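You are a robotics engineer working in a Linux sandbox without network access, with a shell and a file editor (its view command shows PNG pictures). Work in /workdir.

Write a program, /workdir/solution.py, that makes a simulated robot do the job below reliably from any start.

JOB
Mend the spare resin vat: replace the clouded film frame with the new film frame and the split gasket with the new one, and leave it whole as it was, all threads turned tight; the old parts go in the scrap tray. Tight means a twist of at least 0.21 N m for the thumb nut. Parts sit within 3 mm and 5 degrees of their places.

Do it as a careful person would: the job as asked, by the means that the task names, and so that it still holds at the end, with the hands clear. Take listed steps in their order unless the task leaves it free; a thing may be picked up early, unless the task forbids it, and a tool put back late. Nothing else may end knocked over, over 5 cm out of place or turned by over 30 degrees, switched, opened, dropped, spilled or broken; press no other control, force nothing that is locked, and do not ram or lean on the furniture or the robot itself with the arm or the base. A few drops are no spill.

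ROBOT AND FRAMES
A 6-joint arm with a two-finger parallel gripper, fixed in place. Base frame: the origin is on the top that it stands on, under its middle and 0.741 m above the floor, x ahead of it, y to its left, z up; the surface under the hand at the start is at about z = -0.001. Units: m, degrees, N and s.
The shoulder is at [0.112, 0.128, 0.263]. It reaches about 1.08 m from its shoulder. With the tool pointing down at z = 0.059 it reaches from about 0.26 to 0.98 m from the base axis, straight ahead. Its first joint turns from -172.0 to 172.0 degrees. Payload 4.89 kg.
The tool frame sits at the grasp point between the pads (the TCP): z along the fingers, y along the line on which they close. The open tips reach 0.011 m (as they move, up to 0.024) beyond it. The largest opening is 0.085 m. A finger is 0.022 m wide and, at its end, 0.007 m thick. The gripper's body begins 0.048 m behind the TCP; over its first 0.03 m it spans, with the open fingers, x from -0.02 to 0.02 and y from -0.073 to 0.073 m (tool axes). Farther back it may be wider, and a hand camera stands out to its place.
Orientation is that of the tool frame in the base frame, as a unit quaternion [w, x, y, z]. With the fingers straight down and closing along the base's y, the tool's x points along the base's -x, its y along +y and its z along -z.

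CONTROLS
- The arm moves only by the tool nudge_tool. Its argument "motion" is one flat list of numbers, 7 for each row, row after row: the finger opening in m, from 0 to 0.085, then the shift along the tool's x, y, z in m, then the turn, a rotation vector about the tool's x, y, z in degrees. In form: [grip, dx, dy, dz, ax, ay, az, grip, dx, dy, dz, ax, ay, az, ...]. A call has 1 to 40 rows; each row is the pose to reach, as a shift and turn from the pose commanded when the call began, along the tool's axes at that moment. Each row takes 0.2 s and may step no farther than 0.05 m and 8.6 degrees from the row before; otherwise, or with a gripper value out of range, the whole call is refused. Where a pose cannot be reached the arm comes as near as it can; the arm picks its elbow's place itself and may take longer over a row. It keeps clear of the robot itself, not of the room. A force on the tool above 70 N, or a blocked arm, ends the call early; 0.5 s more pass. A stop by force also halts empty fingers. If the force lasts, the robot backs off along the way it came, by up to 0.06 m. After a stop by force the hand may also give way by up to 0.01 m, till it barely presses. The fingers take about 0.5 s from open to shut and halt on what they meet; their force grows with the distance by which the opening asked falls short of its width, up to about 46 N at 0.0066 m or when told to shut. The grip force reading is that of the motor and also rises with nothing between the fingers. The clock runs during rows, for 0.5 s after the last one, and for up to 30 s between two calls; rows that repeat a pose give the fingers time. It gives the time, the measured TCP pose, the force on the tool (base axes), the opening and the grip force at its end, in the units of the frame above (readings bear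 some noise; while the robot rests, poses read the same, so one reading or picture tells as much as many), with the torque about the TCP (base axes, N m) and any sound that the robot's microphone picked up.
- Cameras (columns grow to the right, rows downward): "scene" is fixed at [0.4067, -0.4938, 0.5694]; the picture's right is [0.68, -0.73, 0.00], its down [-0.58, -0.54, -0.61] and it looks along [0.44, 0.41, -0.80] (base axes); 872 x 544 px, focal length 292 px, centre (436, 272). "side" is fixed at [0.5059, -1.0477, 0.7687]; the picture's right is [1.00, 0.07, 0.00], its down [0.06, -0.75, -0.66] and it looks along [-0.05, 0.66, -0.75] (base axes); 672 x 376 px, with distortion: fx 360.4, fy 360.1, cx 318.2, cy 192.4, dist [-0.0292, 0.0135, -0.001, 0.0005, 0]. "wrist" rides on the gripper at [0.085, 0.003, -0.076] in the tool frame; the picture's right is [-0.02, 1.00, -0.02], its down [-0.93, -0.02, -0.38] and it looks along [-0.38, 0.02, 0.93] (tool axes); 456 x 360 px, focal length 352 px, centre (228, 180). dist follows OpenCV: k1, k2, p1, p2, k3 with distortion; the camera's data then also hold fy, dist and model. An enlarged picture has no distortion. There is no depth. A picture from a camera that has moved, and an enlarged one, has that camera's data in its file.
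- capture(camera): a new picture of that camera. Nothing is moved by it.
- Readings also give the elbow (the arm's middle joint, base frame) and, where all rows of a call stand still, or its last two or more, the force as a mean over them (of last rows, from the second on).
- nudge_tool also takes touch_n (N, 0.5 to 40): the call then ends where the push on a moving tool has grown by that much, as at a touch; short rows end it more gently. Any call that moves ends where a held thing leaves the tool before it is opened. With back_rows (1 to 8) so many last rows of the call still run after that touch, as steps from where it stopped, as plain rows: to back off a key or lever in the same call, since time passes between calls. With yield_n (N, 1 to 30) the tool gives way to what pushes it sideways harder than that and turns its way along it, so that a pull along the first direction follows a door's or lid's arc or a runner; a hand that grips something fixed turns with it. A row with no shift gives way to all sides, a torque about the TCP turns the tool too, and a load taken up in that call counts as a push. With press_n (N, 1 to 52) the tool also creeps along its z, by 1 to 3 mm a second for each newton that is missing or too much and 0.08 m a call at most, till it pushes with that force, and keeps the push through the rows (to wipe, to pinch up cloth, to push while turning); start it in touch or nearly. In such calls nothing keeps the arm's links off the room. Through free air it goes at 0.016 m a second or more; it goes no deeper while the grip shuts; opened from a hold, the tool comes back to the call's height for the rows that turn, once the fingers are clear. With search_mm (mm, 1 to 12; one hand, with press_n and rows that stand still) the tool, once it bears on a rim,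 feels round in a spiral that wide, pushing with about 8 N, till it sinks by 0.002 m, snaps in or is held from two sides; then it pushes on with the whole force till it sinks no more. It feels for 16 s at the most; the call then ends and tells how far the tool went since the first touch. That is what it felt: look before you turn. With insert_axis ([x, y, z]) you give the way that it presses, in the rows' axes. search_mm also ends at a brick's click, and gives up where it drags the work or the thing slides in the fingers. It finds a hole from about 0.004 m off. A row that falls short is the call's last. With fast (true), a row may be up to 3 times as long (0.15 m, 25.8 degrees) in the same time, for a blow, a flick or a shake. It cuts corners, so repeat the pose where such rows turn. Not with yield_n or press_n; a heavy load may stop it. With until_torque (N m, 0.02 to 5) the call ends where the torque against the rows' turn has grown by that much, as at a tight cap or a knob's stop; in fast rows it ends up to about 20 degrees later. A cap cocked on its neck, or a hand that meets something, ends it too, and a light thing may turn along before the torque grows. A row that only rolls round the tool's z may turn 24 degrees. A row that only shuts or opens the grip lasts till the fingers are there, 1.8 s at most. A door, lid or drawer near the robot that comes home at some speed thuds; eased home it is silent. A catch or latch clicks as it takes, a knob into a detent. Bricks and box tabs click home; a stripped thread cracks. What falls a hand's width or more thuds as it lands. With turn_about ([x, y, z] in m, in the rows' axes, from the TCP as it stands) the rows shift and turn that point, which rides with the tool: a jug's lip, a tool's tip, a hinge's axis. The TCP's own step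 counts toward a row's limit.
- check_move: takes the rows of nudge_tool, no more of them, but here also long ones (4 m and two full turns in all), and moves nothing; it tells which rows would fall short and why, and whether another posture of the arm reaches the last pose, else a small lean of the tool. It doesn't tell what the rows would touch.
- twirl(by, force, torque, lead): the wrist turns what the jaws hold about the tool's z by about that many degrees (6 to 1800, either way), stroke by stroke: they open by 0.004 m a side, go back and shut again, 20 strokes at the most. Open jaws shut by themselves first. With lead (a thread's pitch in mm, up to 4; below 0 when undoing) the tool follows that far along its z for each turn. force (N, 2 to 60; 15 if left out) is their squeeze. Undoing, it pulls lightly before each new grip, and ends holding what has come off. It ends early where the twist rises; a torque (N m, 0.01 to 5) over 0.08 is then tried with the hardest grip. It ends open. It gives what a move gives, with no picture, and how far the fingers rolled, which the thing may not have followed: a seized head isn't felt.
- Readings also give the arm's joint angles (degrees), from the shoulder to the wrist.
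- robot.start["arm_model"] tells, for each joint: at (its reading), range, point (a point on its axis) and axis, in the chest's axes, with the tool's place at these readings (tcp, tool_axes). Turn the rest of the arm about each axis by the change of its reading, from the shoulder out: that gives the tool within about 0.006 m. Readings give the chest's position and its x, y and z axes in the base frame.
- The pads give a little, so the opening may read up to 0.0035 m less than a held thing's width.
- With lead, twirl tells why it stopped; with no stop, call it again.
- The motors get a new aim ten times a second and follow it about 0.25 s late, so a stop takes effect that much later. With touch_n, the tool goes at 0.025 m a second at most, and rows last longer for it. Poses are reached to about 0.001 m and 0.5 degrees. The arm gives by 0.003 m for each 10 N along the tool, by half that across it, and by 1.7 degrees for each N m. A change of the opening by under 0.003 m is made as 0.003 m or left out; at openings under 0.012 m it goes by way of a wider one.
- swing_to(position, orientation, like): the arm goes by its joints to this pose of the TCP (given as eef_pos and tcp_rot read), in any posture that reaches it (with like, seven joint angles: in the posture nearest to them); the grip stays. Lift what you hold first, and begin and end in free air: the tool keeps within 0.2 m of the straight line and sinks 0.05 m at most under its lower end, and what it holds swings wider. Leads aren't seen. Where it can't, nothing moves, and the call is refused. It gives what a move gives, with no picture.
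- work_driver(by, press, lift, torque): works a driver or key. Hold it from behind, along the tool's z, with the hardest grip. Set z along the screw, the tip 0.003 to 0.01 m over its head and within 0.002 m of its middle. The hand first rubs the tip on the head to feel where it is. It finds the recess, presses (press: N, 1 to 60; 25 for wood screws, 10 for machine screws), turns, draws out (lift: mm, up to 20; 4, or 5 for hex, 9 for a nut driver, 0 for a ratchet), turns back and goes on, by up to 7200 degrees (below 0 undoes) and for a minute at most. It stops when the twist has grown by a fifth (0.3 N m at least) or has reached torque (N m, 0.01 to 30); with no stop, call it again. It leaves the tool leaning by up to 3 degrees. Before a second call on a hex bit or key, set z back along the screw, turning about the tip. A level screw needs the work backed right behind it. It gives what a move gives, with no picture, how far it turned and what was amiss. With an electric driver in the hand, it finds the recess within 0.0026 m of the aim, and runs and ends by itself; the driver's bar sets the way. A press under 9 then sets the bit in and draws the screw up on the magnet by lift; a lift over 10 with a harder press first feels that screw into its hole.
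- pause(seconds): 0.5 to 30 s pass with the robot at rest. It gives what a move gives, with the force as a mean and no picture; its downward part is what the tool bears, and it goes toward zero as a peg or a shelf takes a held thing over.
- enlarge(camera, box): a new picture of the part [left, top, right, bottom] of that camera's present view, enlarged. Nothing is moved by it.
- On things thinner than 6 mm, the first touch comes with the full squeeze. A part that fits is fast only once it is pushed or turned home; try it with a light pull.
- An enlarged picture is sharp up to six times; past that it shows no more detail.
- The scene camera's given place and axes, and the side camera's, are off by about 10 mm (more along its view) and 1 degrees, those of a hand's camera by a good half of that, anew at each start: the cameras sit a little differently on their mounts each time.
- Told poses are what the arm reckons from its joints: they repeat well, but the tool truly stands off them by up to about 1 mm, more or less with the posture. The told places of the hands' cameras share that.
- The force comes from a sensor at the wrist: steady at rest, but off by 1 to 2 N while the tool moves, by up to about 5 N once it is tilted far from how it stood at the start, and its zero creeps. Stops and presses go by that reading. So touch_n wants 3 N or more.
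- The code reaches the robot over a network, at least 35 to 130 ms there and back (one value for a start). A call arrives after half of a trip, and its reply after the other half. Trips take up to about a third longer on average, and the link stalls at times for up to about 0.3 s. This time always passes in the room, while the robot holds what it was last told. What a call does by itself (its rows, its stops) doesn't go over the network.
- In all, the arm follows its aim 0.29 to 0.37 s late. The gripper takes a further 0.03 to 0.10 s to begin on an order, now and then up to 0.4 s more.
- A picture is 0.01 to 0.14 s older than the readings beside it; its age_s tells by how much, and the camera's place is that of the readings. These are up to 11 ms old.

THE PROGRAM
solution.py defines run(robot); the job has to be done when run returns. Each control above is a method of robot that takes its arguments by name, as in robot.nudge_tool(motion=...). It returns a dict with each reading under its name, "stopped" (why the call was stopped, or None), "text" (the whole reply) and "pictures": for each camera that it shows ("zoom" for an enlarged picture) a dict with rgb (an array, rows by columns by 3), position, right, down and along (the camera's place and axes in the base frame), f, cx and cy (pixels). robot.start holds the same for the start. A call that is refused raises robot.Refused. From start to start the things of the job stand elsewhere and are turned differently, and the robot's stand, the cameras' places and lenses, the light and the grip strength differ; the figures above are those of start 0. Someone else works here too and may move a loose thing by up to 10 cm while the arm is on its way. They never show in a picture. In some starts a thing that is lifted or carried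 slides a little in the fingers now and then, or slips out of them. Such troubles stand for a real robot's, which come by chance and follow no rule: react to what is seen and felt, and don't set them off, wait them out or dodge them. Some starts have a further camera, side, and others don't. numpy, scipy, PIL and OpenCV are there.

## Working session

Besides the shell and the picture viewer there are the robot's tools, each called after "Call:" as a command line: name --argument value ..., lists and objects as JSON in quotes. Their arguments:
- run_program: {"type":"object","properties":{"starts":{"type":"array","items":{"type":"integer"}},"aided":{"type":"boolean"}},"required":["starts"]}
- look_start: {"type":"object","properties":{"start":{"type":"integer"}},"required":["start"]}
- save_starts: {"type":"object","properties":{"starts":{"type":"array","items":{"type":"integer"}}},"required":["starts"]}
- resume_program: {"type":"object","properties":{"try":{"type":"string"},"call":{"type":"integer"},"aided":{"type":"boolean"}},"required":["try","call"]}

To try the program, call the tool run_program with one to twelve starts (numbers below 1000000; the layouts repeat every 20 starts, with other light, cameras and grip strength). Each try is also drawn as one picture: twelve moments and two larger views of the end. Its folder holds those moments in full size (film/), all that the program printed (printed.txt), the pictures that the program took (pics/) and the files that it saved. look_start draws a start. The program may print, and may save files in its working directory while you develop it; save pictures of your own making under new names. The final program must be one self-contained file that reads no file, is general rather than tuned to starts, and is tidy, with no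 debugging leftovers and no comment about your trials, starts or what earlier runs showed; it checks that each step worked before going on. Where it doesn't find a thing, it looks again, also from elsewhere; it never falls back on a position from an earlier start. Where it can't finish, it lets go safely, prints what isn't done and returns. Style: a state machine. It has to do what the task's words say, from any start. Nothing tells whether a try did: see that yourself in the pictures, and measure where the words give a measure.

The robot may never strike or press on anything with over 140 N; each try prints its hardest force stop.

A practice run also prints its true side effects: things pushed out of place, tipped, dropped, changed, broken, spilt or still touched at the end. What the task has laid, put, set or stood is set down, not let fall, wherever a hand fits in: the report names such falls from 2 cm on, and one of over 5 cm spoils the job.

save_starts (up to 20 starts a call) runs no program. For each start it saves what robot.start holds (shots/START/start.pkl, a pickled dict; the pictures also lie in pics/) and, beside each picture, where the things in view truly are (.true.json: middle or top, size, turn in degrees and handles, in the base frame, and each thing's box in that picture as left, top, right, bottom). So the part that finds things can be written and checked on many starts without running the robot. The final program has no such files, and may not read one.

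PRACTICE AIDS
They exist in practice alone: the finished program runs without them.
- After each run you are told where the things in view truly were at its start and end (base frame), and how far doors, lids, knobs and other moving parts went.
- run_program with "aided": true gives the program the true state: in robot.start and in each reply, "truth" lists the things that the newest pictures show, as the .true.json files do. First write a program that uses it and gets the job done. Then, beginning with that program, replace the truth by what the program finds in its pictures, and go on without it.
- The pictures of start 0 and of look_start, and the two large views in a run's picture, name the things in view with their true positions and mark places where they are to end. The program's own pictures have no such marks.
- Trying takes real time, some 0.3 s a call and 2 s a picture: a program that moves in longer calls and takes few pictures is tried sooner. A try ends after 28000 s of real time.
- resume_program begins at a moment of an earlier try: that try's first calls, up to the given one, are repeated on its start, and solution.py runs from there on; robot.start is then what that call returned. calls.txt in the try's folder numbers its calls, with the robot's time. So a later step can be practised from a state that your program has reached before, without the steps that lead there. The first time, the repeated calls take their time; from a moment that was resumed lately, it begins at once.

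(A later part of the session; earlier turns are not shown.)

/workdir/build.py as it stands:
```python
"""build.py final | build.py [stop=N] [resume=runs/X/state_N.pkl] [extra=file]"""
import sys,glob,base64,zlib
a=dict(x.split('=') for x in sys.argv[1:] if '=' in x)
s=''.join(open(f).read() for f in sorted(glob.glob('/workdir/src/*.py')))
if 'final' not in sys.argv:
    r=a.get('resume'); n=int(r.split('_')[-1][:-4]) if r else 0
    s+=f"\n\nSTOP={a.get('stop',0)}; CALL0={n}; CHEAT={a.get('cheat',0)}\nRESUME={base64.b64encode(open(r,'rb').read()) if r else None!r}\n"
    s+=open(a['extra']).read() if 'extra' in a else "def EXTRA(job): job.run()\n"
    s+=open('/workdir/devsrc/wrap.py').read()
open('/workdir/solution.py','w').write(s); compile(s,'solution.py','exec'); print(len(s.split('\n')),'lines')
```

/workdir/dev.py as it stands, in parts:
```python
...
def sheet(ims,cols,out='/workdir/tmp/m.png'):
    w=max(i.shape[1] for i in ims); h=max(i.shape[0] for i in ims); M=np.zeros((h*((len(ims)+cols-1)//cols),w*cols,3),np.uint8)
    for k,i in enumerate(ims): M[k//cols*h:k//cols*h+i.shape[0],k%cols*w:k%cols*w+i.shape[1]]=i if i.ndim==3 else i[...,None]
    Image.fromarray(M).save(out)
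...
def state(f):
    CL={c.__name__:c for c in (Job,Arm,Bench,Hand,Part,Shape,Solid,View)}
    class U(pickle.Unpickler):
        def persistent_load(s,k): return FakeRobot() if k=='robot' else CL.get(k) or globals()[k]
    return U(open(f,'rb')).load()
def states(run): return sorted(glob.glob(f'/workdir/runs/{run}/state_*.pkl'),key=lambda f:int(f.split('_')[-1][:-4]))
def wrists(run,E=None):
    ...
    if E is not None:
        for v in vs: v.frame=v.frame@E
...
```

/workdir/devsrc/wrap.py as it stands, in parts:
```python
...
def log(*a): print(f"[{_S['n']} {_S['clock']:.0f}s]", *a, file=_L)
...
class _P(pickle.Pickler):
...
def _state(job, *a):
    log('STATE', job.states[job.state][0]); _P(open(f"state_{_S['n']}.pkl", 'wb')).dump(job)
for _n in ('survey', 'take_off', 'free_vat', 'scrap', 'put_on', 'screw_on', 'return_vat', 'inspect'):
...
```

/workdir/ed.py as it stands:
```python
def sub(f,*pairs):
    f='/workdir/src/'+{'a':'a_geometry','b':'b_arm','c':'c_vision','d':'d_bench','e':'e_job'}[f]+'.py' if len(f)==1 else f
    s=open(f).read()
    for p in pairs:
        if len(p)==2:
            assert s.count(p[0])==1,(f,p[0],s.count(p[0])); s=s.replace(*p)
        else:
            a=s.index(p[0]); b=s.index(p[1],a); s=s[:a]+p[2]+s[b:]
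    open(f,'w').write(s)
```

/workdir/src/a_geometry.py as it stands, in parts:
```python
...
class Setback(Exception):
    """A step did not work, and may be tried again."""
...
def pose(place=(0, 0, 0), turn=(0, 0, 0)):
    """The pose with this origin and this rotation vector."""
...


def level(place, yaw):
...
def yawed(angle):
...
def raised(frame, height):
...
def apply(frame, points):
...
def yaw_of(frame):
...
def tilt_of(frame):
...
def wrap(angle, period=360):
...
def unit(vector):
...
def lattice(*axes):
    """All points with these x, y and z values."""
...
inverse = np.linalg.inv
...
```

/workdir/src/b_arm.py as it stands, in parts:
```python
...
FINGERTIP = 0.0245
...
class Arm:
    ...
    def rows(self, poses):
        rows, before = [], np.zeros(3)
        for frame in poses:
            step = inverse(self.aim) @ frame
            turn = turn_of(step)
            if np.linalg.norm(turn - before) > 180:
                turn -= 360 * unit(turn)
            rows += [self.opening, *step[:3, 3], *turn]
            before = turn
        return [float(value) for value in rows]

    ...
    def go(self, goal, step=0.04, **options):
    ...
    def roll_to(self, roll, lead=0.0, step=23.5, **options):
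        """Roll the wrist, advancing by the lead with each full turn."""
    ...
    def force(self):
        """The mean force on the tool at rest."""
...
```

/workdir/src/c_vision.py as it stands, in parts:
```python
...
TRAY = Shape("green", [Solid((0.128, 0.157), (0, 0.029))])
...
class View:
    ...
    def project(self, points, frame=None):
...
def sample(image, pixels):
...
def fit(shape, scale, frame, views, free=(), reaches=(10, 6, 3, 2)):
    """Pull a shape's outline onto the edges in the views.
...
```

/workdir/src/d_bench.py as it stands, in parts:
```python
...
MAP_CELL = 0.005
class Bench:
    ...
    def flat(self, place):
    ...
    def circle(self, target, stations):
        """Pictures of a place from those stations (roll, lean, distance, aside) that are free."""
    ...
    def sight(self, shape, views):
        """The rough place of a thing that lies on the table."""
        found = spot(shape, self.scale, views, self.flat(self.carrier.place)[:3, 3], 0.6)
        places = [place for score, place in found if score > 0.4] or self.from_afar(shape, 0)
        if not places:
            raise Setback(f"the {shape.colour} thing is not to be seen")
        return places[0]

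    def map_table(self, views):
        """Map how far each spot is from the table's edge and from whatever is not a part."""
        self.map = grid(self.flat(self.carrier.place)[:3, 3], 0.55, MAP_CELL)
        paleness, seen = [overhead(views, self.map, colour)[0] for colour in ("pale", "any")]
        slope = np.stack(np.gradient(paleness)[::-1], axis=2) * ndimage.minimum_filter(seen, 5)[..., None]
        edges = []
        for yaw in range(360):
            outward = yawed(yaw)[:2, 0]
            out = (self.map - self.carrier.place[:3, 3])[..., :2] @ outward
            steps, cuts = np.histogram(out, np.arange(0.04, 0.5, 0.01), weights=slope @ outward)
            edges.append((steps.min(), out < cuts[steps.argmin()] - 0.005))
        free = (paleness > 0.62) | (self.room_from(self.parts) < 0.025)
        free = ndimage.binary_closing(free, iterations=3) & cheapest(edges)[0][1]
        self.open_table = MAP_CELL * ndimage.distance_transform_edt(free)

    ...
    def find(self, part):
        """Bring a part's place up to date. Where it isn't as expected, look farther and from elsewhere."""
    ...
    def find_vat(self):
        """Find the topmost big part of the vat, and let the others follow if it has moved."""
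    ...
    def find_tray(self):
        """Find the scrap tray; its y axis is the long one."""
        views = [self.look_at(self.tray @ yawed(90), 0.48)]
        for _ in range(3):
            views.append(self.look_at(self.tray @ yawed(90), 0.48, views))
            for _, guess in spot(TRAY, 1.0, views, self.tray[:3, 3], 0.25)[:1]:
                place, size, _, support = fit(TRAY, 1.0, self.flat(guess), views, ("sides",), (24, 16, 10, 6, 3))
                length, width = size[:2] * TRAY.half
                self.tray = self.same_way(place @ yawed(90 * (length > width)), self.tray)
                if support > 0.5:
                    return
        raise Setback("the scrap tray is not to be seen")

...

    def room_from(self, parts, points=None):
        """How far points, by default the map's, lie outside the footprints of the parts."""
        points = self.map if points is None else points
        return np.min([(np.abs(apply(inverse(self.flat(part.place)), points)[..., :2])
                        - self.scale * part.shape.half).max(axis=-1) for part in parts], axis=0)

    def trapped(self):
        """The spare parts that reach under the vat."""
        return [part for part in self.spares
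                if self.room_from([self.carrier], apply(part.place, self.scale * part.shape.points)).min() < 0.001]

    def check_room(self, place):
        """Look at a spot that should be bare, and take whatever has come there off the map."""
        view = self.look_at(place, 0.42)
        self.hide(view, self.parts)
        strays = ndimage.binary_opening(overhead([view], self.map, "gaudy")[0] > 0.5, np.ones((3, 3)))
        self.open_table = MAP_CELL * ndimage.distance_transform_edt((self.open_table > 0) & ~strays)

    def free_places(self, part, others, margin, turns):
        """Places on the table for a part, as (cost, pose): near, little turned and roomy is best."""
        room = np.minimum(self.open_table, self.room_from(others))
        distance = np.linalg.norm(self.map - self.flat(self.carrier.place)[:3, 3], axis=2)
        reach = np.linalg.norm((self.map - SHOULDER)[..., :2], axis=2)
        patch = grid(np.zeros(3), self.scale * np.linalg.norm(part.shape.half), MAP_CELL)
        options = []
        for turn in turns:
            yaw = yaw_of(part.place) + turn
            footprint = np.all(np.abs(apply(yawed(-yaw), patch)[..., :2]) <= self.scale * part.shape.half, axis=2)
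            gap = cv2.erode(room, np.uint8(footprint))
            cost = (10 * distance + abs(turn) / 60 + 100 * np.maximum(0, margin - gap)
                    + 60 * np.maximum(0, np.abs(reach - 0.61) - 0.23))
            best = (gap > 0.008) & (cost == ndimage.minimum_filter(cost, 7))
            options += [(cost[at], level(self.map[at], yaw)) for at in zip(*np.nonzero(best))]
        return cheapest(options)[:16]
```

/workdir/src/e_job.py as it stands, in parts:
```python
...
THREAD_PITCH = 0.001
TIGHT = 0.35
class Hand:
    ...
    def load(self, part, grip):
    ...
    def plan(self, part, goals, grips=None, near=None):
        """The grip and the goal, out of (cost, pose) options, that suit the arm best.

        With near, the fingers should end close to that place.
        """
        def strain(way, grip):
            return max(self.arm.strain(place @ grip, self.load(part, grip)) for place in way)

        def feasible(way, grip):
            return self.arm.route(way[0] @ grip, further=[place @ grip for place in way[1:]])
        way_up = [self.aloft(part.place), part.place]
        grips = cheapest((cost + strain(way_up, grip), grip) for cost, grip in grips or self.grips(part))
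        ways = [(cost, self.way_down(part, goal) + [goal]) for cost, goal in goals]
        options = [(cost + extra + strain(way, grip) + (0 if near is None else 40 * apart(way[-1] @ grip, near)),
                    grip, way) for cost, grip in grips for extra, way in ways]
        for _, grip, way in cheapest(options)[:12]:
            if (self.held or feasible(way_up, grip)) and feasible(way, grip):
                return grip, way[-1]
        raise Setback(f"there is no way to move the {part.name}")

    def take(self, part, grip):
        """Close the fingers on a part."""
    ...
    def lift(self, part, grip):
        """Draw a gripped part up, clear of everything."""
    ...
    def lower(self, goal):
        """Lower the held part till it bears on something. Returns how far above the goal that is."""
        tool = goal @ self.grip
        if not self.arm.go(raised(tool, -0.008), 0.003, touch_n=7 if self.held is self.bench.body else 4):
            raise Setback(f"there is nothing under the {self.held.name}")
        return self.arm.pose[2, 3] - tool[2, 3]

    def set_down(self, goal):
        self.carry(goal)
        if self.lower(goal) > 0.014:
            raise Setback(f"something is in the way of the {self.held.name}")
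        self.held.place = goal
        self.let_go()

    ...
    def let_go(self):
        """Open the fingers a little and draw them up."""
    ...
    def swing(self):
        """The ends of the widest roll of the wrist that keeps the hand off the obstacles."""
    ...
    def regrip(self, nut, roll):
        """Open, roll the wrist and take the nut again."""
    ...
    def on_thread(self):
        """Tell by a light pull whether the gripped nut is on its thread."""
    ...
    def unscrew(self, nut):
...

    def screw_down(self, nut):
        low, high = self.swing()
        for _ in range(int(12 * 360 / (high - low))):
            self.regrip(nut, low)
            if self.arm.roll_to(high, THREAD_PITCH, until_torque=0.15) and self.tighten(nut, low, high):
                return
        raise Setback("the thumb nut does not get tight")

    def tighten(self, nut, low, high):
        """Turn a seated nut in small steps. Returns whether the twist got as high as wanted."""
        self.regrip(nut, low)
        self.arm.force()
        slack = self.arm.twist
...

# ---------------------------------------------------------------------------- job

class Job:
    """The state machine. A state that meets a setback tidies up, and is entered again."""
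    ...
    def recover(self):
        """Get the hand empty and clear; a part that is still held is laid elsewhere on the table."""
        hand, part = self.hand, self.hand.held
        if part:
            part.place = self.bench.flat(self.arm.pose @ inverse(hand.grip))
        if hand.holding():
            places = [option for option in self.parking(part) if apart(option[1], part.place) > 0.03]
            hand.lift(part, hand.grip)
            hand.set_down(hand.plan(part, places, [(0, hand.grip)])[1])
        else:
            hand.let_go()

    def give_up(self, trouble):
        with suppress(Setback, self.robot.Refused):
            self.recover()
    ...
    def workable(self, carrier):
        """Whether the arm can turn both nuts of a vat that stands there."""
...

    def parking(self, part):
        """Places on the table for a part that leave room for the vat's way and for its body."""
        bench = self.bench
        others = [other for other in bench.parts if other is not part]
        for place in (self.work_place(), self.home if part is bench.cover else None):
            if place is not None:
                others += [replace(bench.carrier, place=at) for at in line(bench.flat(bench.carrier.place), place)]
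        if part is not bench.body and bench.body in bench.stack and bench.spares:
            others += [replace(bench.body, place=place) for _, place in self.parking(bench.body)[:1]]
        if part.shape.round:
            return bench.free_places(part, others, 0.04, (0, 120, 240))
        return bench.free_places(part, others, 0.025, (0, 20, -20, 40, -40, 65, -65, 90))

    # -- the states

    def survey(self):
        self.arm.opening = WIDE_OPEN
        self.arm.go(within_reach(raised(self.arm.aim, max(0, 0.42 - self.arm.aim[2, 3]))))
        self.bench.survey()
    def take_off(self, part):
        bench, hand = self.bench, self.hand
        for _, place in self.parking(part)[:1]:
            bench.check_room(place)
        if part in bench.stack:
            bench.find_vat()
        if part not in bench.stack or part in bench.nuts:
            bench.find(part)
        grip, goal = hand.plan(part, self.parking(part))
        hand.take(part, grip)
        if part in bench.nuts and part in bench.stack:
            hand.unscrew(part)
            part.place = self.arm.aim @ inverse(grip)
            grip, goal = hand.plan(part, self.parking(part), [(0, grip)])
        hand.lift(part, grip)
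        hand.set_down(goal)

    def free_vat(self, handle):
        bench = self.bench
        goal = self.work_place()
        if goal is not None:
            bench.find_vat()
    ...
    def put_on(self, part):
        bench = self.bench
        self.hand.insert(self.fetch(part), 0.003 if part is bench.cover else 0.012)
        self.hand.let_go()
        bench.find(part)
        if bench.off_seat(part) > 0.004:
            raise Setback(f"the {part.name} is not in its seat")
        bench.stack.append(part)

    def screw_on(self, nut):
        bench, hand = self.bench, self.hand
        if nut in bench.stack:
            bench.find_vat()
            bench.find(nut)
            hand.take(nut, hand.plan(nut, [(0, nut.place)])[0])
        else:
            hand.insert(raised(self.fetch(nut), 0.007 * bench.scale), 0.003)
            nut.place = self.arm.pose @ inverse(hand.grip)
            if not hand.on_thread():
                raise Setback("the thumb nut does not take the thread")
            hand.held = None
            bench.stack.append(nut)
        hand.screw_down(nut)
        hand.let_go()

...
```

```bash
cd /workdir && python3 - <<'E'
from ed import sub
sub('b',("                turn -= 360 * unit(turn)\n","                turn += 360 * unit(-turn if np.linalg.norm(turn) > 60 else before)\n"))
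sub('d',
("if score > 0.4] or self.from_afar","if score > 0.25] or self.from_afar"),
('''                place, size, _, support = fit(TRAY''','''        raise Setback("the scrap tray''','''                guess = level(guess[:3, 3], yaw_of(self.tray) + wrap(yaw_of(guess) - yaw_of(self.tray), 90))
                self.tray, _, _, support = fit(TRAY, 1.0, guess, views, ("sides",), (24, 16, 10, 6, 3))
                if support > 0.5:
                    return
'''),
("    def room_from(","    def trapped(",'''    def room_from(self, parts, points):
        """How far points lie outside the footprints of the parts."""
        return np.min([(np.abs(apply(inverse(self.flat(part.place)), points)[..., :2])
                        - self.scale * part.shape.half).max(axis=-1) for part in parts], axis=0)

    def room(self, parts, points):
        """How much bare table there is round a grid of points, given the parts that lie there."""
        cells = (points - self.map[0, 0]) / MAP_CELL
        return np.minimum(sample(self.open_table, cells), self.room_from(parts, points))

    def overlaps_vat(self, part):
        return self.room_from([self.carrier], apply(part.place, self.scale * part.shape.points)).min() < 0.001

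'''),
('''        return [part for part in self.spares
''','''    def check_room''','''        return [part for part in self.spares if self.overlaps_vat(part)]

'''),
("(self.room_from(self.parts) < 0.025)","(self.room_from(self.parts, self.map) < 0.025)"),
("        room = np.minimum(self.open_table, self.room_from(others))\n","        room = self.room(others, self.map)\n"),
)
sub('e',
('''            return max(self.arm.strain(place @ grip, self.load(part, grip)) for place in way)
''','''            crowding = np.clip(0.025 - self.bench.room(others, apply(way[-1] @ grip, [fingers])).min(), 0, 0.025)
            return 200 * crowding + max(self.arm.strain(place @ grip, self.load(part, grip)) for place in way)
'''),
('''        way_up = [self.aloft''','''        others = [other for other in self.bench.parts if other is not part]
        fingers = lattice([0], np.array([1, -1]) * (part.thickness / 2 + 0.008), [FINGERTIP])
        way_up = [self.aloft'''),
('''        if not self.arm.go(raised(tool, -0.008), 0.003''','''    def set_down''','''        while True:
            before = self.arm.pose[2, 3]
            if not self.arm.go(raised(tool, -0.008), 0.003, touch_n=7 if self.held is self.bench.body else 4):
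                raise Setback(f"there is nothing under the {self.held.name}")
            height = self.arm.pose[2, 3]
            if height < tool[2, 3] + 0.0015 or height > before - 0.001:
                return height - tool[2, 3]

'''),
("    def screw_down(",'''    def start_thread(self, nut):
        """Give the held nut, set on its stud, a quarter turn under a light push."""
        arm, (low, high) = self.arm, self.swing()
        arm.roll_to(max(low, min(arm.roll, high - 90)))
        arm.roll_to(min(high, arm.roll + 90), step=12, press_n=3)
        if not self.on_thread():
            raise Setback("the thumb nut does not take the thread")
        nut.place, self.held = arm.pose @ inverse(self.grip), None
        self.bench.stack.append(nut)

    def screw_down('''),
('''        self.regrip(nut, low)
        self.arm.force()
''','''

# ---------------------------------------------------------------------------- job''','''        self.regrip(nut, low)
        firm = 0
        for roll in np.arange(low + 8, high, 8):
            self.arm.roll_to(roll, THREAD_PITCH, 5)
            firm += self.arm.twist > TIGHT
            if firm == 3:
                return True
        return False
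'''),
('''            hand.set_down(hand.plan(part, places, [(0, hand.grip)])[1])
        else:
            hand.let_go()
''','''            hand.set_down(hand.plan(part, places, [(0, hand.grip)])[1])
        else:
            hand.let_go()
            if part:
                self.bench.find(part)
'''),
('''            return bench.free_places(part, others, 0.04, (0, 120, 240))
''','''            return [(cost, place @ yawed(turn)) for cost, place in bench.free_places(part, others, 0.03, [0])
                    for turn in range(0, 360, 45)]
'''),
('''        grip, goal = hand.plan(part, self.parking(part))
''','''        hand.lift(part, grip)
        hand.set_down(goal)

    def free_vat''','''        if part in bench.nuts and part in bench.stack:
            grip, _ = hand.plan(part, [(0, part.place)])
            hand.take(part, grip)
            hand.unscrew(part)
            part.place = self.arm.aim @ inverse(grip)
            hand.lift(part, grip)
            _, goal = hand.plan(part, self.parking(part), [(0, grip)])
        else:
            grip, goal = hand.plan(part, self.parking(part))
            hand.take(part, grip)
    '''),
('''        bench, hand = self.bench, self.hand
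        for _, place in self.parking(part)[:1]:''','''        bench, hand = self.bench, self.hand
        if not bench.overlaps_vat(part):
            return
        for _, place in self.parking(part)[:1]:'''),
('''        bench.find_vat()
        bench.find(part)
        turns''','''        self.take_off(part)
        bench.find_vat()
        bench.find(part)
        turns'''),
("0.003 if part is bench.cover else 0.012","0.002 if part is bench.cover else 0.012"),
('''            nut.place = self.arm.pose @ inverse(hand.grip)
''','''        hand.screw_down(nut)''','''            hand.start_thread(nut)
'''),
)
E
sed -n '/def take_off/,/def free_vat/p' src/e_job.py; python3 build.py
```

```text
    def take_off(self, part):
        bench, hand = self.bench, self.hand
        if not bench.overlaps_vat(part):
            return
        for _, place in self.parking(part)[:1]:
            bench.check_room(place)
        if part in bench.stack:
            bench.find_vat()
        if part not in bench.stack or part in bench.nuts:
            bench.find(part)
        if part in bench.nuts and part in bench.stack:
            grip, _ = hand.plan(part, [(0, part.place)])
            hand.take(part, grip)
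            hand.unscrew(part)
            part.place = self.arm.aim @ inverse(grip)
            hand.lift(part, grip)
            _, goal = hand.plan(part, self.parking(part), [(0, grip)])
        else:
            grip, goal = hand.plan(part, self.parking(part))
            hand.take(part, grip)
            hand.lift(part, grip)
        hand.set_down(goal)

    def free_vat(self, handle):
1459 lines
```

```bash
cd /workdir && python3 - <<'E'
from ed import sub
sub('e',
('''    def parking(self, part):
        """Places on the table for a part that leave room for the vat's way and for its body."""
''','''    def neighbours(self, part):
        """What a parked part has to keep off: the other parts, the vat's way and a place for its body."""
'''),
('''self.parking(bench.body)[:1]]
''','''self.parking(bench.body)[:1]]
        return others

    def parked(self, part):
        outline = apply(part.place, self.bench.scale * part.shape.points[None])
        return self.bench.room(self.neighbours(part), outline).min() > 0.002

    def parking(self, part):
        bench, others = self.bench, self.neighbours(part)
'''),
("        if not bench.overlaps_vat(part):\n            return\n","        if self.parked(part):\n            return\n"),
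("        self.take_off(part)\n","        if bench.overlaps_vat(part):\n            self.take_off(part)\n"),
)
sub('devsrc/wrap.py',("    log('STATE', job.states[job.state][0]); _P(","    log('STATE', job.states[job.state][0]); _P("))
E
python3 build.py
```

```text
1468 lines
```

Call:
run_program --starts '[5,8,14,15,18,19,36,7]' --aided true

```text
start 5: the program ran to its end; ended at 898 s after 580 calls; force stops 0; side effects: none; picture: runs/028_start5/film.png
truly, at the start (base frame, m): vat carrier middle [0.501, -0.125, 0.024], turned -9.0 degrees; new film frame middle [0.344, -0.032, 0.004], turned -7.0 degrees; new gasket middle [0.363, 0.117, 0.004], turned -7.0 degrees; vat body middle [0.501, -0.125, 0.026], turned -9.0 degrees; dust cover middle [0.502, -0.125, 0.049], turned -9.0 degrees; thumb nut middle [0.416, -0.111, 0.053], turned -43.0 degrees; thumb nut middle [0.587, -0.138, 0.05], turned -9.0 degrees; clouded film frame middle [0.501, -0.125, 0.015], turned -9.0 degrees; split gasket middle [0.501, -0.125, 0.018], turned -9.0 degrees; scrap tray top [0.863, -0.032, -0.003], turned 4.0 degrees
truly, at the end (base frame, m): vat carrier middle [0.501, -0.123, 0.023], turned -8.0 degrees; new film frame middle [0.501, -0.124, 0.014], turned -9.0 degrees; new gasket middle [0.501, -0.124, 0.017], turned -8.0 degrees; vat body middle [0.501, -0.124, 0.025], turned -8.0 degrees; dust cover middle [0.5, -0.124, 0.048], turned -9.0 degrees; thumb nut middle [0.415, -0.111, 0.05], turned 3.0 degrees; thumb nut middle [0.587, -0.136, 0.05], turned 3.0 degrees; clouded film frame middle [0.869, -0.093, 0.008], turned 4.0 degrees; split gasket middle [0.859, 0.026, 0.008], turned 4.0 degrees; scrap tray top [0.863, -0.032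, -0.003], turned 4.0 degrees; scrap tray middle [0.863, -0.032, 0.009], turned 4.0 degrees
The vat is mended.
['261:stopped in row 5: the held thing left the tool; th']

start 8: the program ran to its end; ended at 869 s after 575 calls; force stops 0; side effects: none; picture: runs/028_start8/film.png
truly, at the start (base frame, m): vat carrier middle [0.283, -0.506, 0.022], turned -48.0 degrees; new film frame middle [0.216, -0.326, 0.001], turned -44.0 degrees; new gasket middle [0.32, -0.218, 0.001], turned -44.0 degrees; vat body middle [0.283, -0.506, 0.024], turned -48.0 degrees; dust cover middle [0.283, -0.507, 0.047], turned -48.0 degrees; thumb nut middle [0.224, -0.443, 0.05], turned 112.0 degrees; thumb nut middle [0.342, -0.571, 0.048], turned -48.0 degrees; clouded film frame middle [0.283, -0.506, 0.013], turned -48.0 degrees; split gasket middle [0.283, -0.506, 0.016], turned -48.0 degrees; scrap tray top [0.574, -0.627, -0.005], turned -32.0 degrees; leaflet middle [0.616, -0.206, 0.124], turned -33.0 degrees
truly, at the end (base frame, m): vat carrier middle [0.283, -0.505, 0.02], turned -47.0 degrees; new film frame middle [0.282, -0.505, 0.011], turned 133.0 degrees; new gasket middle [0.283, -0.505, 0.014], turned -47.0 degrees; vat body middle [0.282, -0.506, 0.022], turned -47.0 degrees; dust cover middle [0.282, -0.506, 0.045], turned -48.0 degrees; thumb nut middle [0.223, -0.441, 0.047], turned 24.0 degrees; thumb nut middle [0.342, -0.568, 0.047], turned -154.0 degrees; clouded film frame middle [0.611, -0.569, 0.005], turned -32.0 degrees; split gasket middle [0.545, -0.671, 0.005], turned -32.0 degrees; scrap tray top [0.574, -0.627, -0.005], turned -32.0 degrees; scrap tray middle [0.574, -0.627, 0.005], turned -32.0 degrees; leaflet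 middle [0.616, -0.206, 0.124], turned -33.0 degrees
The vat is mended.
['359:the new gasket is held fast']

start 14: the program ran to its end; ended at 992 s after 628 calls; force stops 0; side effects: none; picture: runs/028_start14/film.png
truly, at the start (base frame, m): vat carrier middle [0.63, 0.144, 0.027], turned 168.0 degrees; new film frame middle [0.918, 0.033, 0.008], turned 170.0 degrees; new gasket middle [0.891, -0.115, 0.008], turned 170.0 degrees; vat body middle [0.63, 0.144, 0.029], turned 168.0 degrees; dust cover middle [0.63, 0.144, 0.053], turned 168.0 degrees; thumb nut middle [0.716, 0.126, 0.054], turned 168.0 degrees; thumb nut middle [0.544, 0.161, 0.055], turned 3.0 degrees; clouded film frame middle [0.63, 0.144, 0.018], turned 168.0 degrees; split gasket middle [0.63, 0.144, 0.021], turned 168.0 degrees; scrap tray top [0.311, 0.107, 0.002], turned 168.0 degrees; leaflet middle [0.606, -0.259, 0.139], turned 168.0 degrees
truly, at the end (base frame, m): vat carrier middle [0.627, 0.144, 0.027], turned 168.0 degrees; new film frame middle [0.628, 0.144, 0.018], turned 168.0 degrees; new gasket middle [0.627, 0.144, 0.021], turned 168.0 degrees; vat body middle [0.627, 0.144, 0.029], turned 168.0 degrees; dust cover middle [0.627, 0.144, 0.053], turned 168.0 degrees; thumb nut middle [0.714, 0.127, 0.054], turned 156.0 degrees; thumb nut middle [0.541, 0.162, 0.054], turned -77.0 degrees; clouded film frame middle [0.325, 0.163, 0.012], turned 168.0 degrees; split gasket middle [0.299, 0.045, 0.012], turned 168.0 degrees; scrap tray top [0.311, 0.107, 0.002], turned 168.0 degrees; scrap tray middle [0.311, 0.107, 0.013], turned 168.0 degrees; leaflet middle [0.606, -0.259, 0.139], turned 168.0 degrees
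The vat is mended.
['254:stopped in row 12: the held thing left the tool; t', '348:stopped in row 9: the held thing left the tool; th']

start 15: the program ran to its end; ended at 452 s after 521 calls; force stops 0; side effects: none; picture: runs/028_start15/film.png
truly, at the start (base frame, m): vat carrier middle [0.359, -0.758, 0.037], turned 94.0 degrees; new film frame middle [0.3, -0.806, 0.008], turned 99.0 degrees; new gasket middle [0.152, -0.83, 0.008], turned 99.0 degrees; vat body middle [0.359, -0.759, 0.041], turned 94.0 degrees; dust cover middle [0.359, -0.757, 0.066], turned 94.0 degrees; thumb nut middle [0.366, -0.851, 0.076], turned 24.0 degrees; thumb nut middle [0.353, -0.661, 0.06], turned -178.0 degrees; clouded film frame middle [0.359, -0.76, 0.028], turned 94.0 degrees; split gasket middle [0.359, -0.759, 0.031], turned 94.0 degrees; scrap tray top [0.262, -0.444, 0.001], turned -56.0 degrees; scrap tray middle [0.262, -0.444, 0.012], turned -56.0 degrees
truly, at the end (base frame, m): vat carrier middle [0.36, -0.763, 0.031], turned 94.0 degrees; new film frame middle [0.3, -0.807, 0.008], turned 99.0 degrees; new gasket middle [0.152, -0.83, 0.008], turned 99.0 degrees; vat body middle [0.36, -0.762, 0.041], turned 94.0 degrees; dust cover middle [0.084, -0.642, 0.011], turned 94.0 degrees; thumb nut middle [0.459, -0.732, 0.006], turned 2.0 degrees; thumb nut middle [0.243, -0.66, 0.006], turned 35.0 degrees; clouded film frame middle [0.36, -0.763, 0.029], turned 94.0 degrees; split gasket middle [0.36, -0.763, 0.032], turned 94.0 degrees; scrap tray top [0.262, -0.444, 0.001], turned -56.0 degrees; scrap tray middle [0.262, -0.444, 0.012], turned -56.0 degrees
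Stopped: there is no way to move the vat body. Not done: take the body off, scrap the split gasket, scrap the clouded frame, free the new parts, fit the new frame, fit the new gasket, fit the body, tighten the first nut, tighten the second nut, put the vat back, fit the cover.
['233:the thumb nut is held fast', '327:there is no way to move the vat body', '375:there is no way to move the vat body', '423:there is no way to move the vat body', '471:there is no way to move the vat body', '519:there is no way to move the vat body']

start 18: the program ran to its end; ended at 1033 s after 668 calls; force stops 0; side effects: none; picture: runs/028_start18/film.png
truly, at the start (base frame, m): vat carrier middle [0.119, -0.628, 0.027], turned 120.0 degrees; new film frame middle [0.158, -0.901, 0.008], turned 98.0 degrees; new gasket middle [0.009, -0.924, 0.008], turned 98.0 degrees; vat body middle [0.119, -0.628, 0.03], turned 120.0 degrees; dust cover middle [0.119, -0.628, 0.052], turned 120.0 degrees; thumb nut middle [0.162, -0.703, 0.054], turned 120.0 degrees; thumb nut middle [0.075, -0.553, 0.054], turned 120.0 degrees; clouded film frame middle [0.119, -0.628, 0.018], turned 120.0 degrees; split gasket middle [0.119, -0.628, 0.021], turned 120.0 degrees; scrap tray top [0.126, -0.298, 0.002], turned 83.0 degrees
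truly, at the end (base frame, m): vat carrier middle [0.124, -0.622, 0.027], turned 123.0 degrees; new film frame middle [0.124, -0.623, 0.018], turned 123.0 degrees; new gasket middle [0.124, -0.622, 0.021], turned 123.0 degrees; vat body middle [0.124, -0.623, 0.03], turned 123.0 degrees; dust cover middle [0.124, -0.623, 0.052], turned 122.0 degrees; thumb nut middle [0.17, -0.695, 0.054], turned 122.0 degrees; thumb nut middle [0.077, -0.549, 0.054], turned 125.0 degrees; clouded film frame middle [0.187, -0.307, 0.012], turned -97.0 degrees; split gasket middle [0.069, -0.291, 0.012], turned 83.0 degrees; scrap tray top [0.126, -0.299, 0.002], turned 83.0 degrees; leaflet middle [-0.179, -0.524, 0.122], turned 83.0 degrees; scrap tray middle [0.126, -0.299, 0.012], turned 83.0 degrees
The vat is mended.
['313:the split gasket is held fast', '345:the split gasket is held fast']

start 19: the program ran to its end; ended at 405 s after 281 calls; force stops 0; side effects: none; picture: runs/028_start19/film.png
truly, at the start (base frame, m): vat carrier middle [0.395, -0.533, 0.028], turned 103.0 degrees; new film frame middle [0.443, -0.802, 0.008], turned 91.0 degrees; new gasket middle [0.293, -0.805, 0.008], turned 91.0 degrees; vat body middle [0.395, -0.533, 0.03], turned 103.0 degrees; dust cover middle [0.395, -0.533, 0.054], turned 103.0 degrees; thumb nut middle [0.416, -0.621, 0.057], turned 175.0 degrees; thumb nut middle [0.373, -0.444, 0.057], turned 30.0 degrees; clouded film frame middle [0.395, -0.533, 0.018], turned 103.0 degrees; split gasket middle [0.395, -0.533, 0.021], turned 103.0 degrees; scrap tray top [0.244, -0.228, 0.001], turned 101.0 degrees; leaflet middle [-0.044, -0.56, 0.13], turned 96.0 degrees; scrap tray middle [0.244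, -0.228, 0.011], turned 101.0 degrees
truly, at the end (base frame, m): vat carrier middle [0.396, -0.532, 0.028], turned 103.0 degrees; new film frame middle [0.443, -0.802, 0.008], turned 91.0 degrees; new gasket middle [0.293, -0.805, 0.008], turned 91.0 degrees; vat body middle [0.265, -0.562, 0.013], turned 103.0 degrees; dust cover middle [0.15, -0.588, 0.01], turned 104.0 degrees; thumb nut middle [0.426, -0.368, 0.006], turned 118.0 degrees; thumb nut middle [0.354, -0.388, 0.006], turned -41.0 degrees; clouded film frame middle [0.396, -0.532, 0.018], turned 103.0 degrees; split gasket middle [0.217, -0.303, 0.026], turned 101.0 degrees; scrap tray top [0.244, -0.228, 0.001], turned 101.0 degrees; scrap tray middle [0.244, -0.228, 0.011], turned 101.0 degrees; leaflet middle [-0.044, -0.56, 0.13], turned 96.0 degrees
Stopped: there is no way to move the split gasket. Not done: scrap the split gasket, scrap the clouded frame, free the new parts, fit the new frame, fit the new gasket, fit the body, tighten the first nut, tighten the second nut, put the vat back, fit the cover.
['266:something is in the way of the split gasket', '267:there is no way to move the split gasket', '268:there is no way to move the split gasket', '269:there is no way to move the split gasket', '270:there is no way to move the split gasket', '271:there is no way to move the split gasket']

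start 36: the program ran to its end; ended at 554 s after 639 calls; force stops 0; side effects: none; picture: runs/028_start36/film.png
truly, at the start (base frame, m): vat carrier middle [0.11, 0.731, 0.031], turned -121.0 degrees; new film frame middle [0.262, 0.953, 0.01], turned -133.0 degrees; new gasket middle [0.372, 0.851, 0.01], turned -133.0 degrees; vat body middle [0.11, 0.731, 0.034], turned -121.0 degrees; dust cover middle [0.11, 0.731, 0.059], turned -121.0 degrees; thumb nut middle [0.16, 0.812, 0.062], turned -142.0 degrees; thumb nut middle [0.061, 0.649, 0.061], turned -121.0 degrees; clouded film frame middle [0.11, 0.731, 0.021], turned -121.0 degrees; split gasket middle [0.11, 0.731, 0.024], turned -121.0 degrees; scrap tray top [0.002, 0.372, 0.003], turned -127.0 degrees; scrap tray middle [0.002, 0.372, 0.014], turned -127.0 degrees
truly, at the end (base frame, m): vat carrier middle [0.11, 0.731, 0.031], turned -121.0 degrees; new film frame middle [0.262, 0.953, 0.01], turned -133.0 degrees; new gasket middle [0.372, 0.851, 0.01], turned -133.0 degrees; vat body middle [0.225, 0.661, 0.016], turned -121.0 degrees; dust cover middle [0.171, 0.491, 0.013], turned -31.0 degrees; thumb nut middle [0.029, 0.597, 0.008], turned -170.0 degrees; thumb nut middle [-0.035, 0.636, 0.008], turned 179.0 degrees; clouded film frame middle [0.06, 0.33, 0.014], turned -127.0 degrees; split gasket middle [-0.047, 0.407, 0.014], turned -127.0 degrees; scrap tray top [0.003, 0.374, 0.003], turned -127.0 degrees; leaflet middle [0.435, 0.549, 0.133], turned -121.0 degrees
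Stopped: there is no way to move the new frame. Not done: fit the new frame, fit the new gasket, fit the body, tighten the first nut, tighten the second nut, put the vat back, fit the cover.
['445:there is no way to move the new frame', '493:there is no way to move the new frame', '541:there is no way to move the new frame', '589:there is no way to move the new frame', '637:there is no way to move the new frame']

start 7: the program ran to its end; ended at 109 s after 99 calls; force stops 0; side effects: none; picture: runs/028_start7/film.png
truly, at the start (base frame, m): vat carrier middle [0.344, -0.841, 0.034], turned 43.0 degrees; new film frame middle [0.293, -0.821, 0.009], turned 89.0 degrees; new gasket middle [0.113, -0.826, 0.008], turned 90.0 degrees; vat body middle [0.344, -0.84, 0.038], turned 43.0 degrees; dust cover middle [0.343, -0.84, 0.061], turned 43.0 degrees; thumb nut middle [0.279, -0.9, 0.061], turned -114.0 degrees; thumb nut middle [0.405, -0.781, 0.065], turned 47.0 degrees; clouded film frame middle [0.346, -0.841, 0.028], turned 43.0 degrees; split gasket middle [0.345, -0.841, 0.03], turned 43.0 degrees; scrap tray top [0.237, -0.434, 0.002], turned -104.0 degrees; scrap tray middle [0.237, -0.434, 0.014], turned -104.0 degrees
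truly, at the end (base frame, m): vat carrier middle [0.344, -0.841, 0.034], turned 43.0 degrees; new film frame middle [0.293, -0.821, 0.009], turned 89.0 degrees; new gasket middle [0.113, -0.826, 0.008], turned 90.0 degrees; vat body middle [0.344, -0.84, 0.039], turned 43.0 degrees; dust cover middle [0.109, -0.654, 0.01], turned 4.0 degrees; thumb nut middle [0.279, -0.9, 0.061], turned -114.0 degrees; thumb nut middle [0.405, -0.781, 0.065], turned 47.0 degrees; clouded film frame middle [0.346, -0.841, 0.028], turned 43.0 degrees; split gasket middle [0.345, -0.841, 0.03], turned 43.0 degrees; scrap tray top [0.237, -0.434, 0.002], turned -104.0 degrees; leaflet middle [-0.104, -0.616, 0.141], turned 86.0 degrees; scrap tray middle [0.237, -0.434, 0.014], turned -104.0 degrees
Stopped: the vat is out of reach. Not done: stand the vat free, take the first nut off, take the second nut off, take the body off, scrap the split gasket, scrap the clouded frame, free the new parts, fit the new frame, fit the new gasket, fit the body, tighten the first nut, tighten the second nut, put the vat back, fit the cover.
['89:the vat is out of reach', '91:the vat is out of reach', '93:the vat is out of reach', '95:the vat is out of reach', '97:the vat is out of reach']
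```

View /workdir/runs/028_start14/film.png

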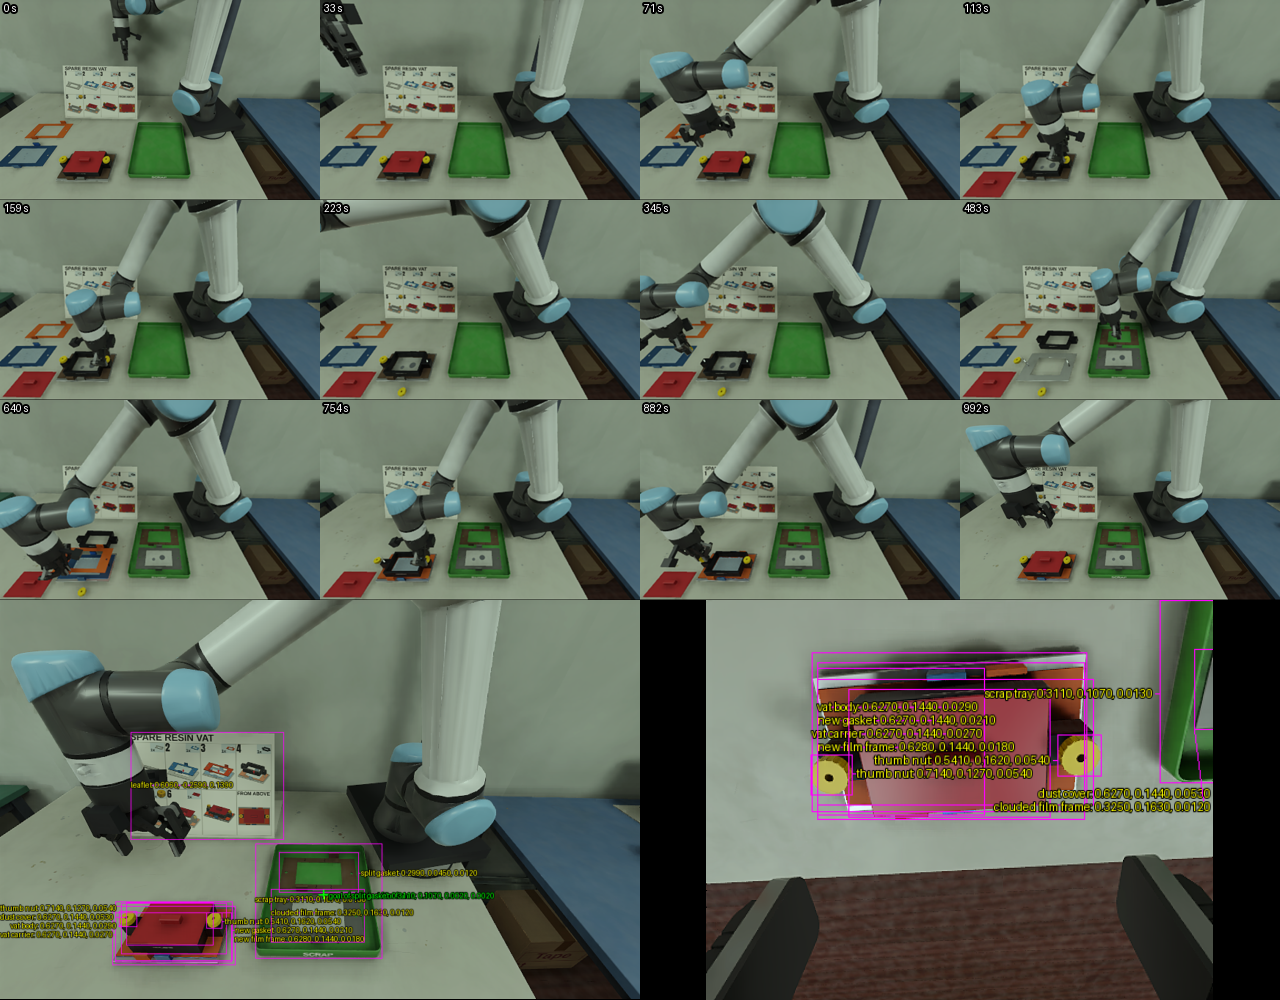

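```bash
cd /workdir && cp -r src src_028; W=170 ./lg 028_start8 354 359 | grep -v -E "spot|fit "; echo; W=170 ./lg 028_start18 305 375 | grep -E "found split|touch_n|SETB"; echo;  W=170 ./lg 028_start19 255 275 | grep -v -E "spot|fit |RECOV|no way"; echo; W=260 ./lg 028_start36 400 445 | grep -v -E "spot|fit " | awk 'NR<4||NR%6==0'
```

```text
[354 498s] . n 16 [0.2538, -0.2319, 0.0995] j6 147.0 F [-1.0, -0.1, 0.0] T [0.01, -0.14, -0.02] w 0.0181 
[355 499s] . n 2 [0.2534, -0.2306, 0.0513] j6 146.9 F [-0.5, 0.0, 0.3] T [0.0, -0.06, 0.0] w 0.0181 
[356 501s] . n 7 {'touch_n': 6} [0.2534, -0.2311, 0.022] j6 147.4 F [-0.7, 0.2, 0.4] T [-0.05, -0.1, -0.02] w 0.0181 
[357 502s] . n 1 [0.2535, -0.2311, 0.0222] j6 147.4 F [-0.88, 0.24, 0.4] T [0.06, -0.03, -0.01] w 0.0048 
[358 503s] . n 16 {'touch_n': 7} [0.2533, -0.2308, 0.0221] j6 147.5 F [-0.6, -0.5, -0.1] T [0.06, -0.04, -0.03] w 0.0048 TOUCH r1
[359 504s] . n 1 {'touch_n': 10} [0.2537, -0.2315, 0.022] j6 147.4 F [-0.4, -0.5, 0.9] T [0.08, -0.01, -0.02] w 0.0048 TOUCH r1
[359 504s] SETBACK put_on the new gasket is held fast
[359 504s] RECOVER

[310 450s] . n 6 {'touch_n': 6} [0.1851, -0.629, 0.0625] j6 -31.1 F [-0.6, -0.2, -0.4] T [0.05, -0.1, 0.03] w 0.0175 
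[312 453s] . n 9 {'touch_n': 7} [0.1856, -0.6283, 0.0662] j6 -31.3 F [1.2, 2.3, 1.4] T [0.13, 0.0, -0.05] w 0.0048 TOUCH r3
[313 454s] . n 1 {'touch_n': 10} [0.1856, -0.629, 0.0637] j6 -30.8 F [2.8, 3.4, 4.9] T [0.07, 0.11, 0.11] w 0.0048 
[313 454s] SETBACK scrap the split gasket is held fast
[336 470s] found split gasket (119.2,-628.2,31.7 y120.5 t9.1) ERR [-0.9 -0.6 -2.2] yaw 0.5 truetilt 9
[342 478s] . n 6 {'touch_n': 6} [0.185, -0.6287, 0.0623] j6 -31.4 F [-0.5, 0.1, 0.0] T [0.0, -0.08, 0.02] w 0.0175 
[344 481s] . n 9 {'touch_n': 7} [0.1853, -0.6283, 0.0666] j6 -31.4 F [1.1, 2.9, 2.5] T [0.07, 0.03, -0.04] w 0.0048 TOUCH r3
[345 482s] . n 1 {'touch_n': 10} [0.1855, -0.6286, 0.0621] j6 -31.1 F [0.8, 4.7, 2.8] T [0.12, 0.07, 0.01] w 0.0048 
[345 482s] SETBACK scrap the split gasket is held fast
[368 499s] found split gasket (122.8,-626.9,31.7 y121.8 t9.1) ERR [2.7 0.8 4.8] yaw 0.8 truetilt 8
[374 507s] . n 6 {'touch_n': 6} [0.1888, -0.6266, 0.0625] j6 -32.5 F [-0.5, -0.3, -0.4] T [0.04, -0.09, 0.02] w 0.018 

[255 364s] found split gasket (396.8,-532.6,10.1 y103.1 t0.0) ERR [ 0.8 -0.6 -0.2] yaw 0.1 truetilt 0
[257 364s] plan split gasket grip (-39.7,-57.0,30.1 y0.0 t0.0) goal (182.8,-239.6,-0.1 y101.2 t0.0) strain [0.0, 0.0]
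[259 369s] . n 14 [0.4613, -0.5579, 0.1092] j6 11.7 F [-0.9, -0.3, 1.3] T [0.03, -0.1, 0.01] w 0.0188 
[260 370s] . n 1 [0.462, -0.5591, 0.0711] j6 11.2 F [-0.3, -0.4, 0.7] T [0.05, -0.02, 0.01] w 0.0188 
[261 372s] . n 7 {'touch_n': 6} [0.4616, -0.5583, 0.0402] j6 11.2 F [-0.1, -0.5, 0.5] T [0.05, 0.0, 0.0] w 0.0188 
[262 373s] . n 1 [0.4614, -0.5583, 0.0402] j6 11.2 F [-0.73, -0.52, 0.71] T [0.07, 0.02, 0.01] w 0.005 
[263 377s] . n 14 {'touch_n': 7} [0.4612, -0.5578, 0.1083] j6 11.2 F [-0.4, -0.2, -0.2] T [0.04, -0.07, -0.02] w 0.005 
[265 380s] . n 10 [0.2806, -0.3317, 0.1089] j6 2.6 F [9.1, -9.0, 0.8] T [-0.12, -0.22, 0.06] w 0.005 
[266 381s] . n 8 {'touch_n': 5} [0.2808, -0.3326, 0.1004] j6 3.0 F [2.8, -3.4, 1.3] T [0.06, -0.03, 0.04] w 0.005 TOUCH r4
[266 381s] SETBACK scrap something is in the way of the split gasket
[267 382s] . n 3 {'touch_n': 7} [0.2805, -0.3328, 0.1099] j6 2.8 F [0.0, -1.0, -0.3] T [-0.07, -0.13, 0.09] w 0.005 
[268 384s] . n 2 {'touch_n': 7} [0.2808, -0.333, 0.1196] j6 2.9 F [-0.5, -0.7, -0.6] T [-0.09, -0.21, 0.05] w 0.005 
[269 385s] . n 3 {'touch_n': 7} [0.2809, -0.333, 0.1298] j6 3.1 F [-0.7, -0.3, -0.8] T [0.04, -0.13, -0.01] w 0.005 
[270 386s] . n 2 {'touch_n': 7} [0.2807, -0.3328, 0.1403] j6 3.1 F [-0.2, -0.6, 0.0] T [0.07, -0.04, -0.02] w 0.005 
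[271 388s] . n 2 {'touch_n': 7} [0.281, -0.3327, 0.1501] j6 3.1 F [-0.5, -0.8, -0.5] T [0.11, -0.11, -0.02] w 0.005 
[272 390s] . n 22 {'touch_n': 4} [0.2811, -0.3327, 0.1231] j6 3.4 F [-0.1, -0.8, 0.9] T [0.15, -0.04, -0.02] w 0.005 TOUCH r11
[273 392s] . n 22 {'touch_n': 4} [0.2814, -0.3332, 0.1194] j6 3.7 F [0.8, -1.8, 1.9] T [0.37, 0.19, -0.01] w 0.0053 TOUCH r4
[274 393s] . n 22 {'touch_n': 4} [0.2813, -0.3336, 0.1157] j6 3.7 F [1.2, -1.8, 3.0] T [0.4, 0.27, -0.03] w 0.0053 TOUCH r4
[275 395s] . n 22 {'touch_n': 4} [0.2814, -0.3325, 0.1057] j6 3.6 F [2.1, -2.9, 3.9] T [0.55, 0.4, -0.05] w 0.0053 TOUCH r6

[401 495s] . n 14 [0.1157, 0.7308, 0.1993] j6 106.3 F [-0.8, -0.3, -0.1] T [0.03, -0.12, 0.01] w 0.0851 
[402 495s] found carrier (110.0,730.8,-1.7 y58.9 t0.0) ERR [ 0. -0.2 -0.2] yaw -0.1 truetilt 0
[404 499s] . n 10 [0.333, 0.8909, 0.1682] j6 102.3 F [-1.3, -0.9, -1.2] T [0.13, -0.08, -0.04] w 0.0851 
[407 499s] short row 2, 3, 4, 5 (row 2: joint 3 at its end (1 is at the shoulder); short by 0.007 m and 21.0 degrees; another posture of the arm reaches the last pose)
[413 499s] short row 3, 4, 5, 6, 7, 8, 9, 10, 11, 12, 13, 14, 15, 16, 17, 18 (row 3: joint 3 at its end (1 is at the shoulder); short by 0.001 m and 10.0 degrees; another postur
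[419 499s] short row 2, 3, 4, 5, 6, 7, 8, 9, 10, 11, 12, 13, 14, 15 (row 2: joint 3 at its end (1 is at the shoulder); short by 0.009 m and 15.0 degrees; another posture of the 
[425 499s] short row 3, 4, 5, 6, 7, 8, 9, 10, 11, 12, 13, 14, 15, 16, 17, 18 (row 3: joint 3 at its end (1 is at the shoulder); short by 0.003 m and 11.0 degrees; another postur
[431 499s] short row 2, 3, 4, 5, 6, 7, 8, 9, 10, 11, 12, 13, 14, 15 (row 2: joint 3 at its end (1 is at the shoulder); short by 0.009 m and 15.0 degrees; another posture of the 
[437 499s] short row 3, 4, 5, 6, 7, 8, 9, 10, 11, 12, 13, 14, 15, 16, 17, 18 (row 3: joint 3 at its end (1 is at the shoulder); short by 0.003 m and 11.0 degrees; another postur
[443 499s] short row 2, 3, 4, 5, 6, 7, 8, 9, 10, 11, 12, 13, 14, 15 (row 2: joint 3 at its end (1 is at the shoulder); short by 0.003 m and 14.0 degrees; another posture of the 
```

```bash
cd /workdir && cat > tmp/t14.py <<'E'
from dev import *
for r in ('028_start15','028_start7'):
    j=state(states(r)[2]); b=j.bench
    loose=[p for p in b.parts if p not in b.stack]
    print(r,[p.name for p in b.trapped()],b.carrier.place[:3,3],tilt_of(b.carrier.place))
    for c,p in b.free_places(b.carrier, loose, 0.018, (0, 15, -15, 30, -30))[:16:2]: print('  ',round(c,1),p[:2,3],round(yaw_of(p)),j.workable(p))
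ims=[]
corn=lattice((-.15,.15),(-.21,.13),(.06,.1))
for r in ('028_start19','028_start18','027_start13','028_start8'):
    E=state(states(r)[1]).bench.mount_error; vs=wrists(r,E)
    def sc(v):
        p=v.project(np.array([[.15,-.21,.08]]))[0]; return np.linalg.norm(v.frame[:3,3]-(.15,-.21,.08))+(0 if 40<p[0]<416 and 40<p[1]<250 else 9)
    for v in sorted(vs,key=sc)[:3]:
        im=v.raw.copy(); P=v.project(corn)
        for a,b_ in itertools.combinations(range(8),2):
            if (corn[a]!=corn[b_]).sum()==1:
                for q in v.project(np.linspace(corn[a],corn[b_],40)): cv2.circle(im,tuple(int(x) for x in q),0,(255,255,0))
        ims.append(np.clip(255*(im/255.)**.6,0,255).astype(np.uint8))
sheet(ims,3); print('ok')
E
./py tmp/t14.py; W=170 ./lg 028_start18 255 304 | grep -E "found|touch_n|SETB|plan"
```

```text
028_start15 ['new frame'] [ 0.3589 -0.7627  0.0051] 4.728458606295318
   14.6 [ 0.0239 -1.0077] 94 False
   16.5 [-0.0161 -1.0227] 64 False
   17.3 [ 0.2639 -1.0577] 94 False
   17.5 [ 0.2339 -1.0627] 94 False
   17.9 [ 0.2989 -1.0577] 109 False
   18.0 [ 0.2689 -1.0627] 109 False
   18.1 [ 0.3539 -1.0477] 109 False
   18.3 [ 0.2639 -1.0677] 79 False
028_start7 ['new frame'] [ 0.3438 -0.8389  0.0056] 1.4784649918628539
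   14.1 [ 0.1788 -1.0189] 13 False
   14.1 [ 0.3288 -1.0039] 13 False
   16.3 [ 0.0188 -1.0339] 73 False
ok
[255 382s] found vat body (118.7,-628.2,12.7 y120.4 t0.0) ERR [-0.3 -0.2 -1.2] yaw 0.4 truetilt 0
[257 382s] plan vat body grip (0.0,-40.5,42.1 y0.0 t0.0) goal (244.3,-583.3,-2.9 y120.4 t0.0) strain [0.0, 0.0]
[261 391s] . n 6 {'touch_n': 6} [0.1538, -0.6084, 0.0547] j6 -34.5 F [-0.2, -0.1, -0.2] T [0.0, -0.03, 0.01] w 0.0209 
[263 396s] . n 13 {'touch_n': 10} [0.1543, -0.608, 0.1173] j6 -34.4 F [0.0, -0.2, -4.3] T [0.09, -0.1, -0.01] w 0.0084 
[266 403s] . n 22 {'touch_n': 7} [0.2787, -0.5632, 0.0525] j6 -22.2 F [-0.1, 0.1, -3.6] T [0.05, -0.16, 0.02] w 0.0084 
[267 405s] . n 7 {'touch_n': 7} [0.2789, -0.5632, 0.0386] j6 -22.1 F [-0.4, 0.5, -0.8] T [0.26, 0.04, -0.06] w 0.0084 TOUCH r7
[304 442s] found split gasket (119.4,-628.1,31.7 y120.2 t9.1) ERR [ 0.3 0.5 -0.2] yaw 0.2 truetilt 9
```

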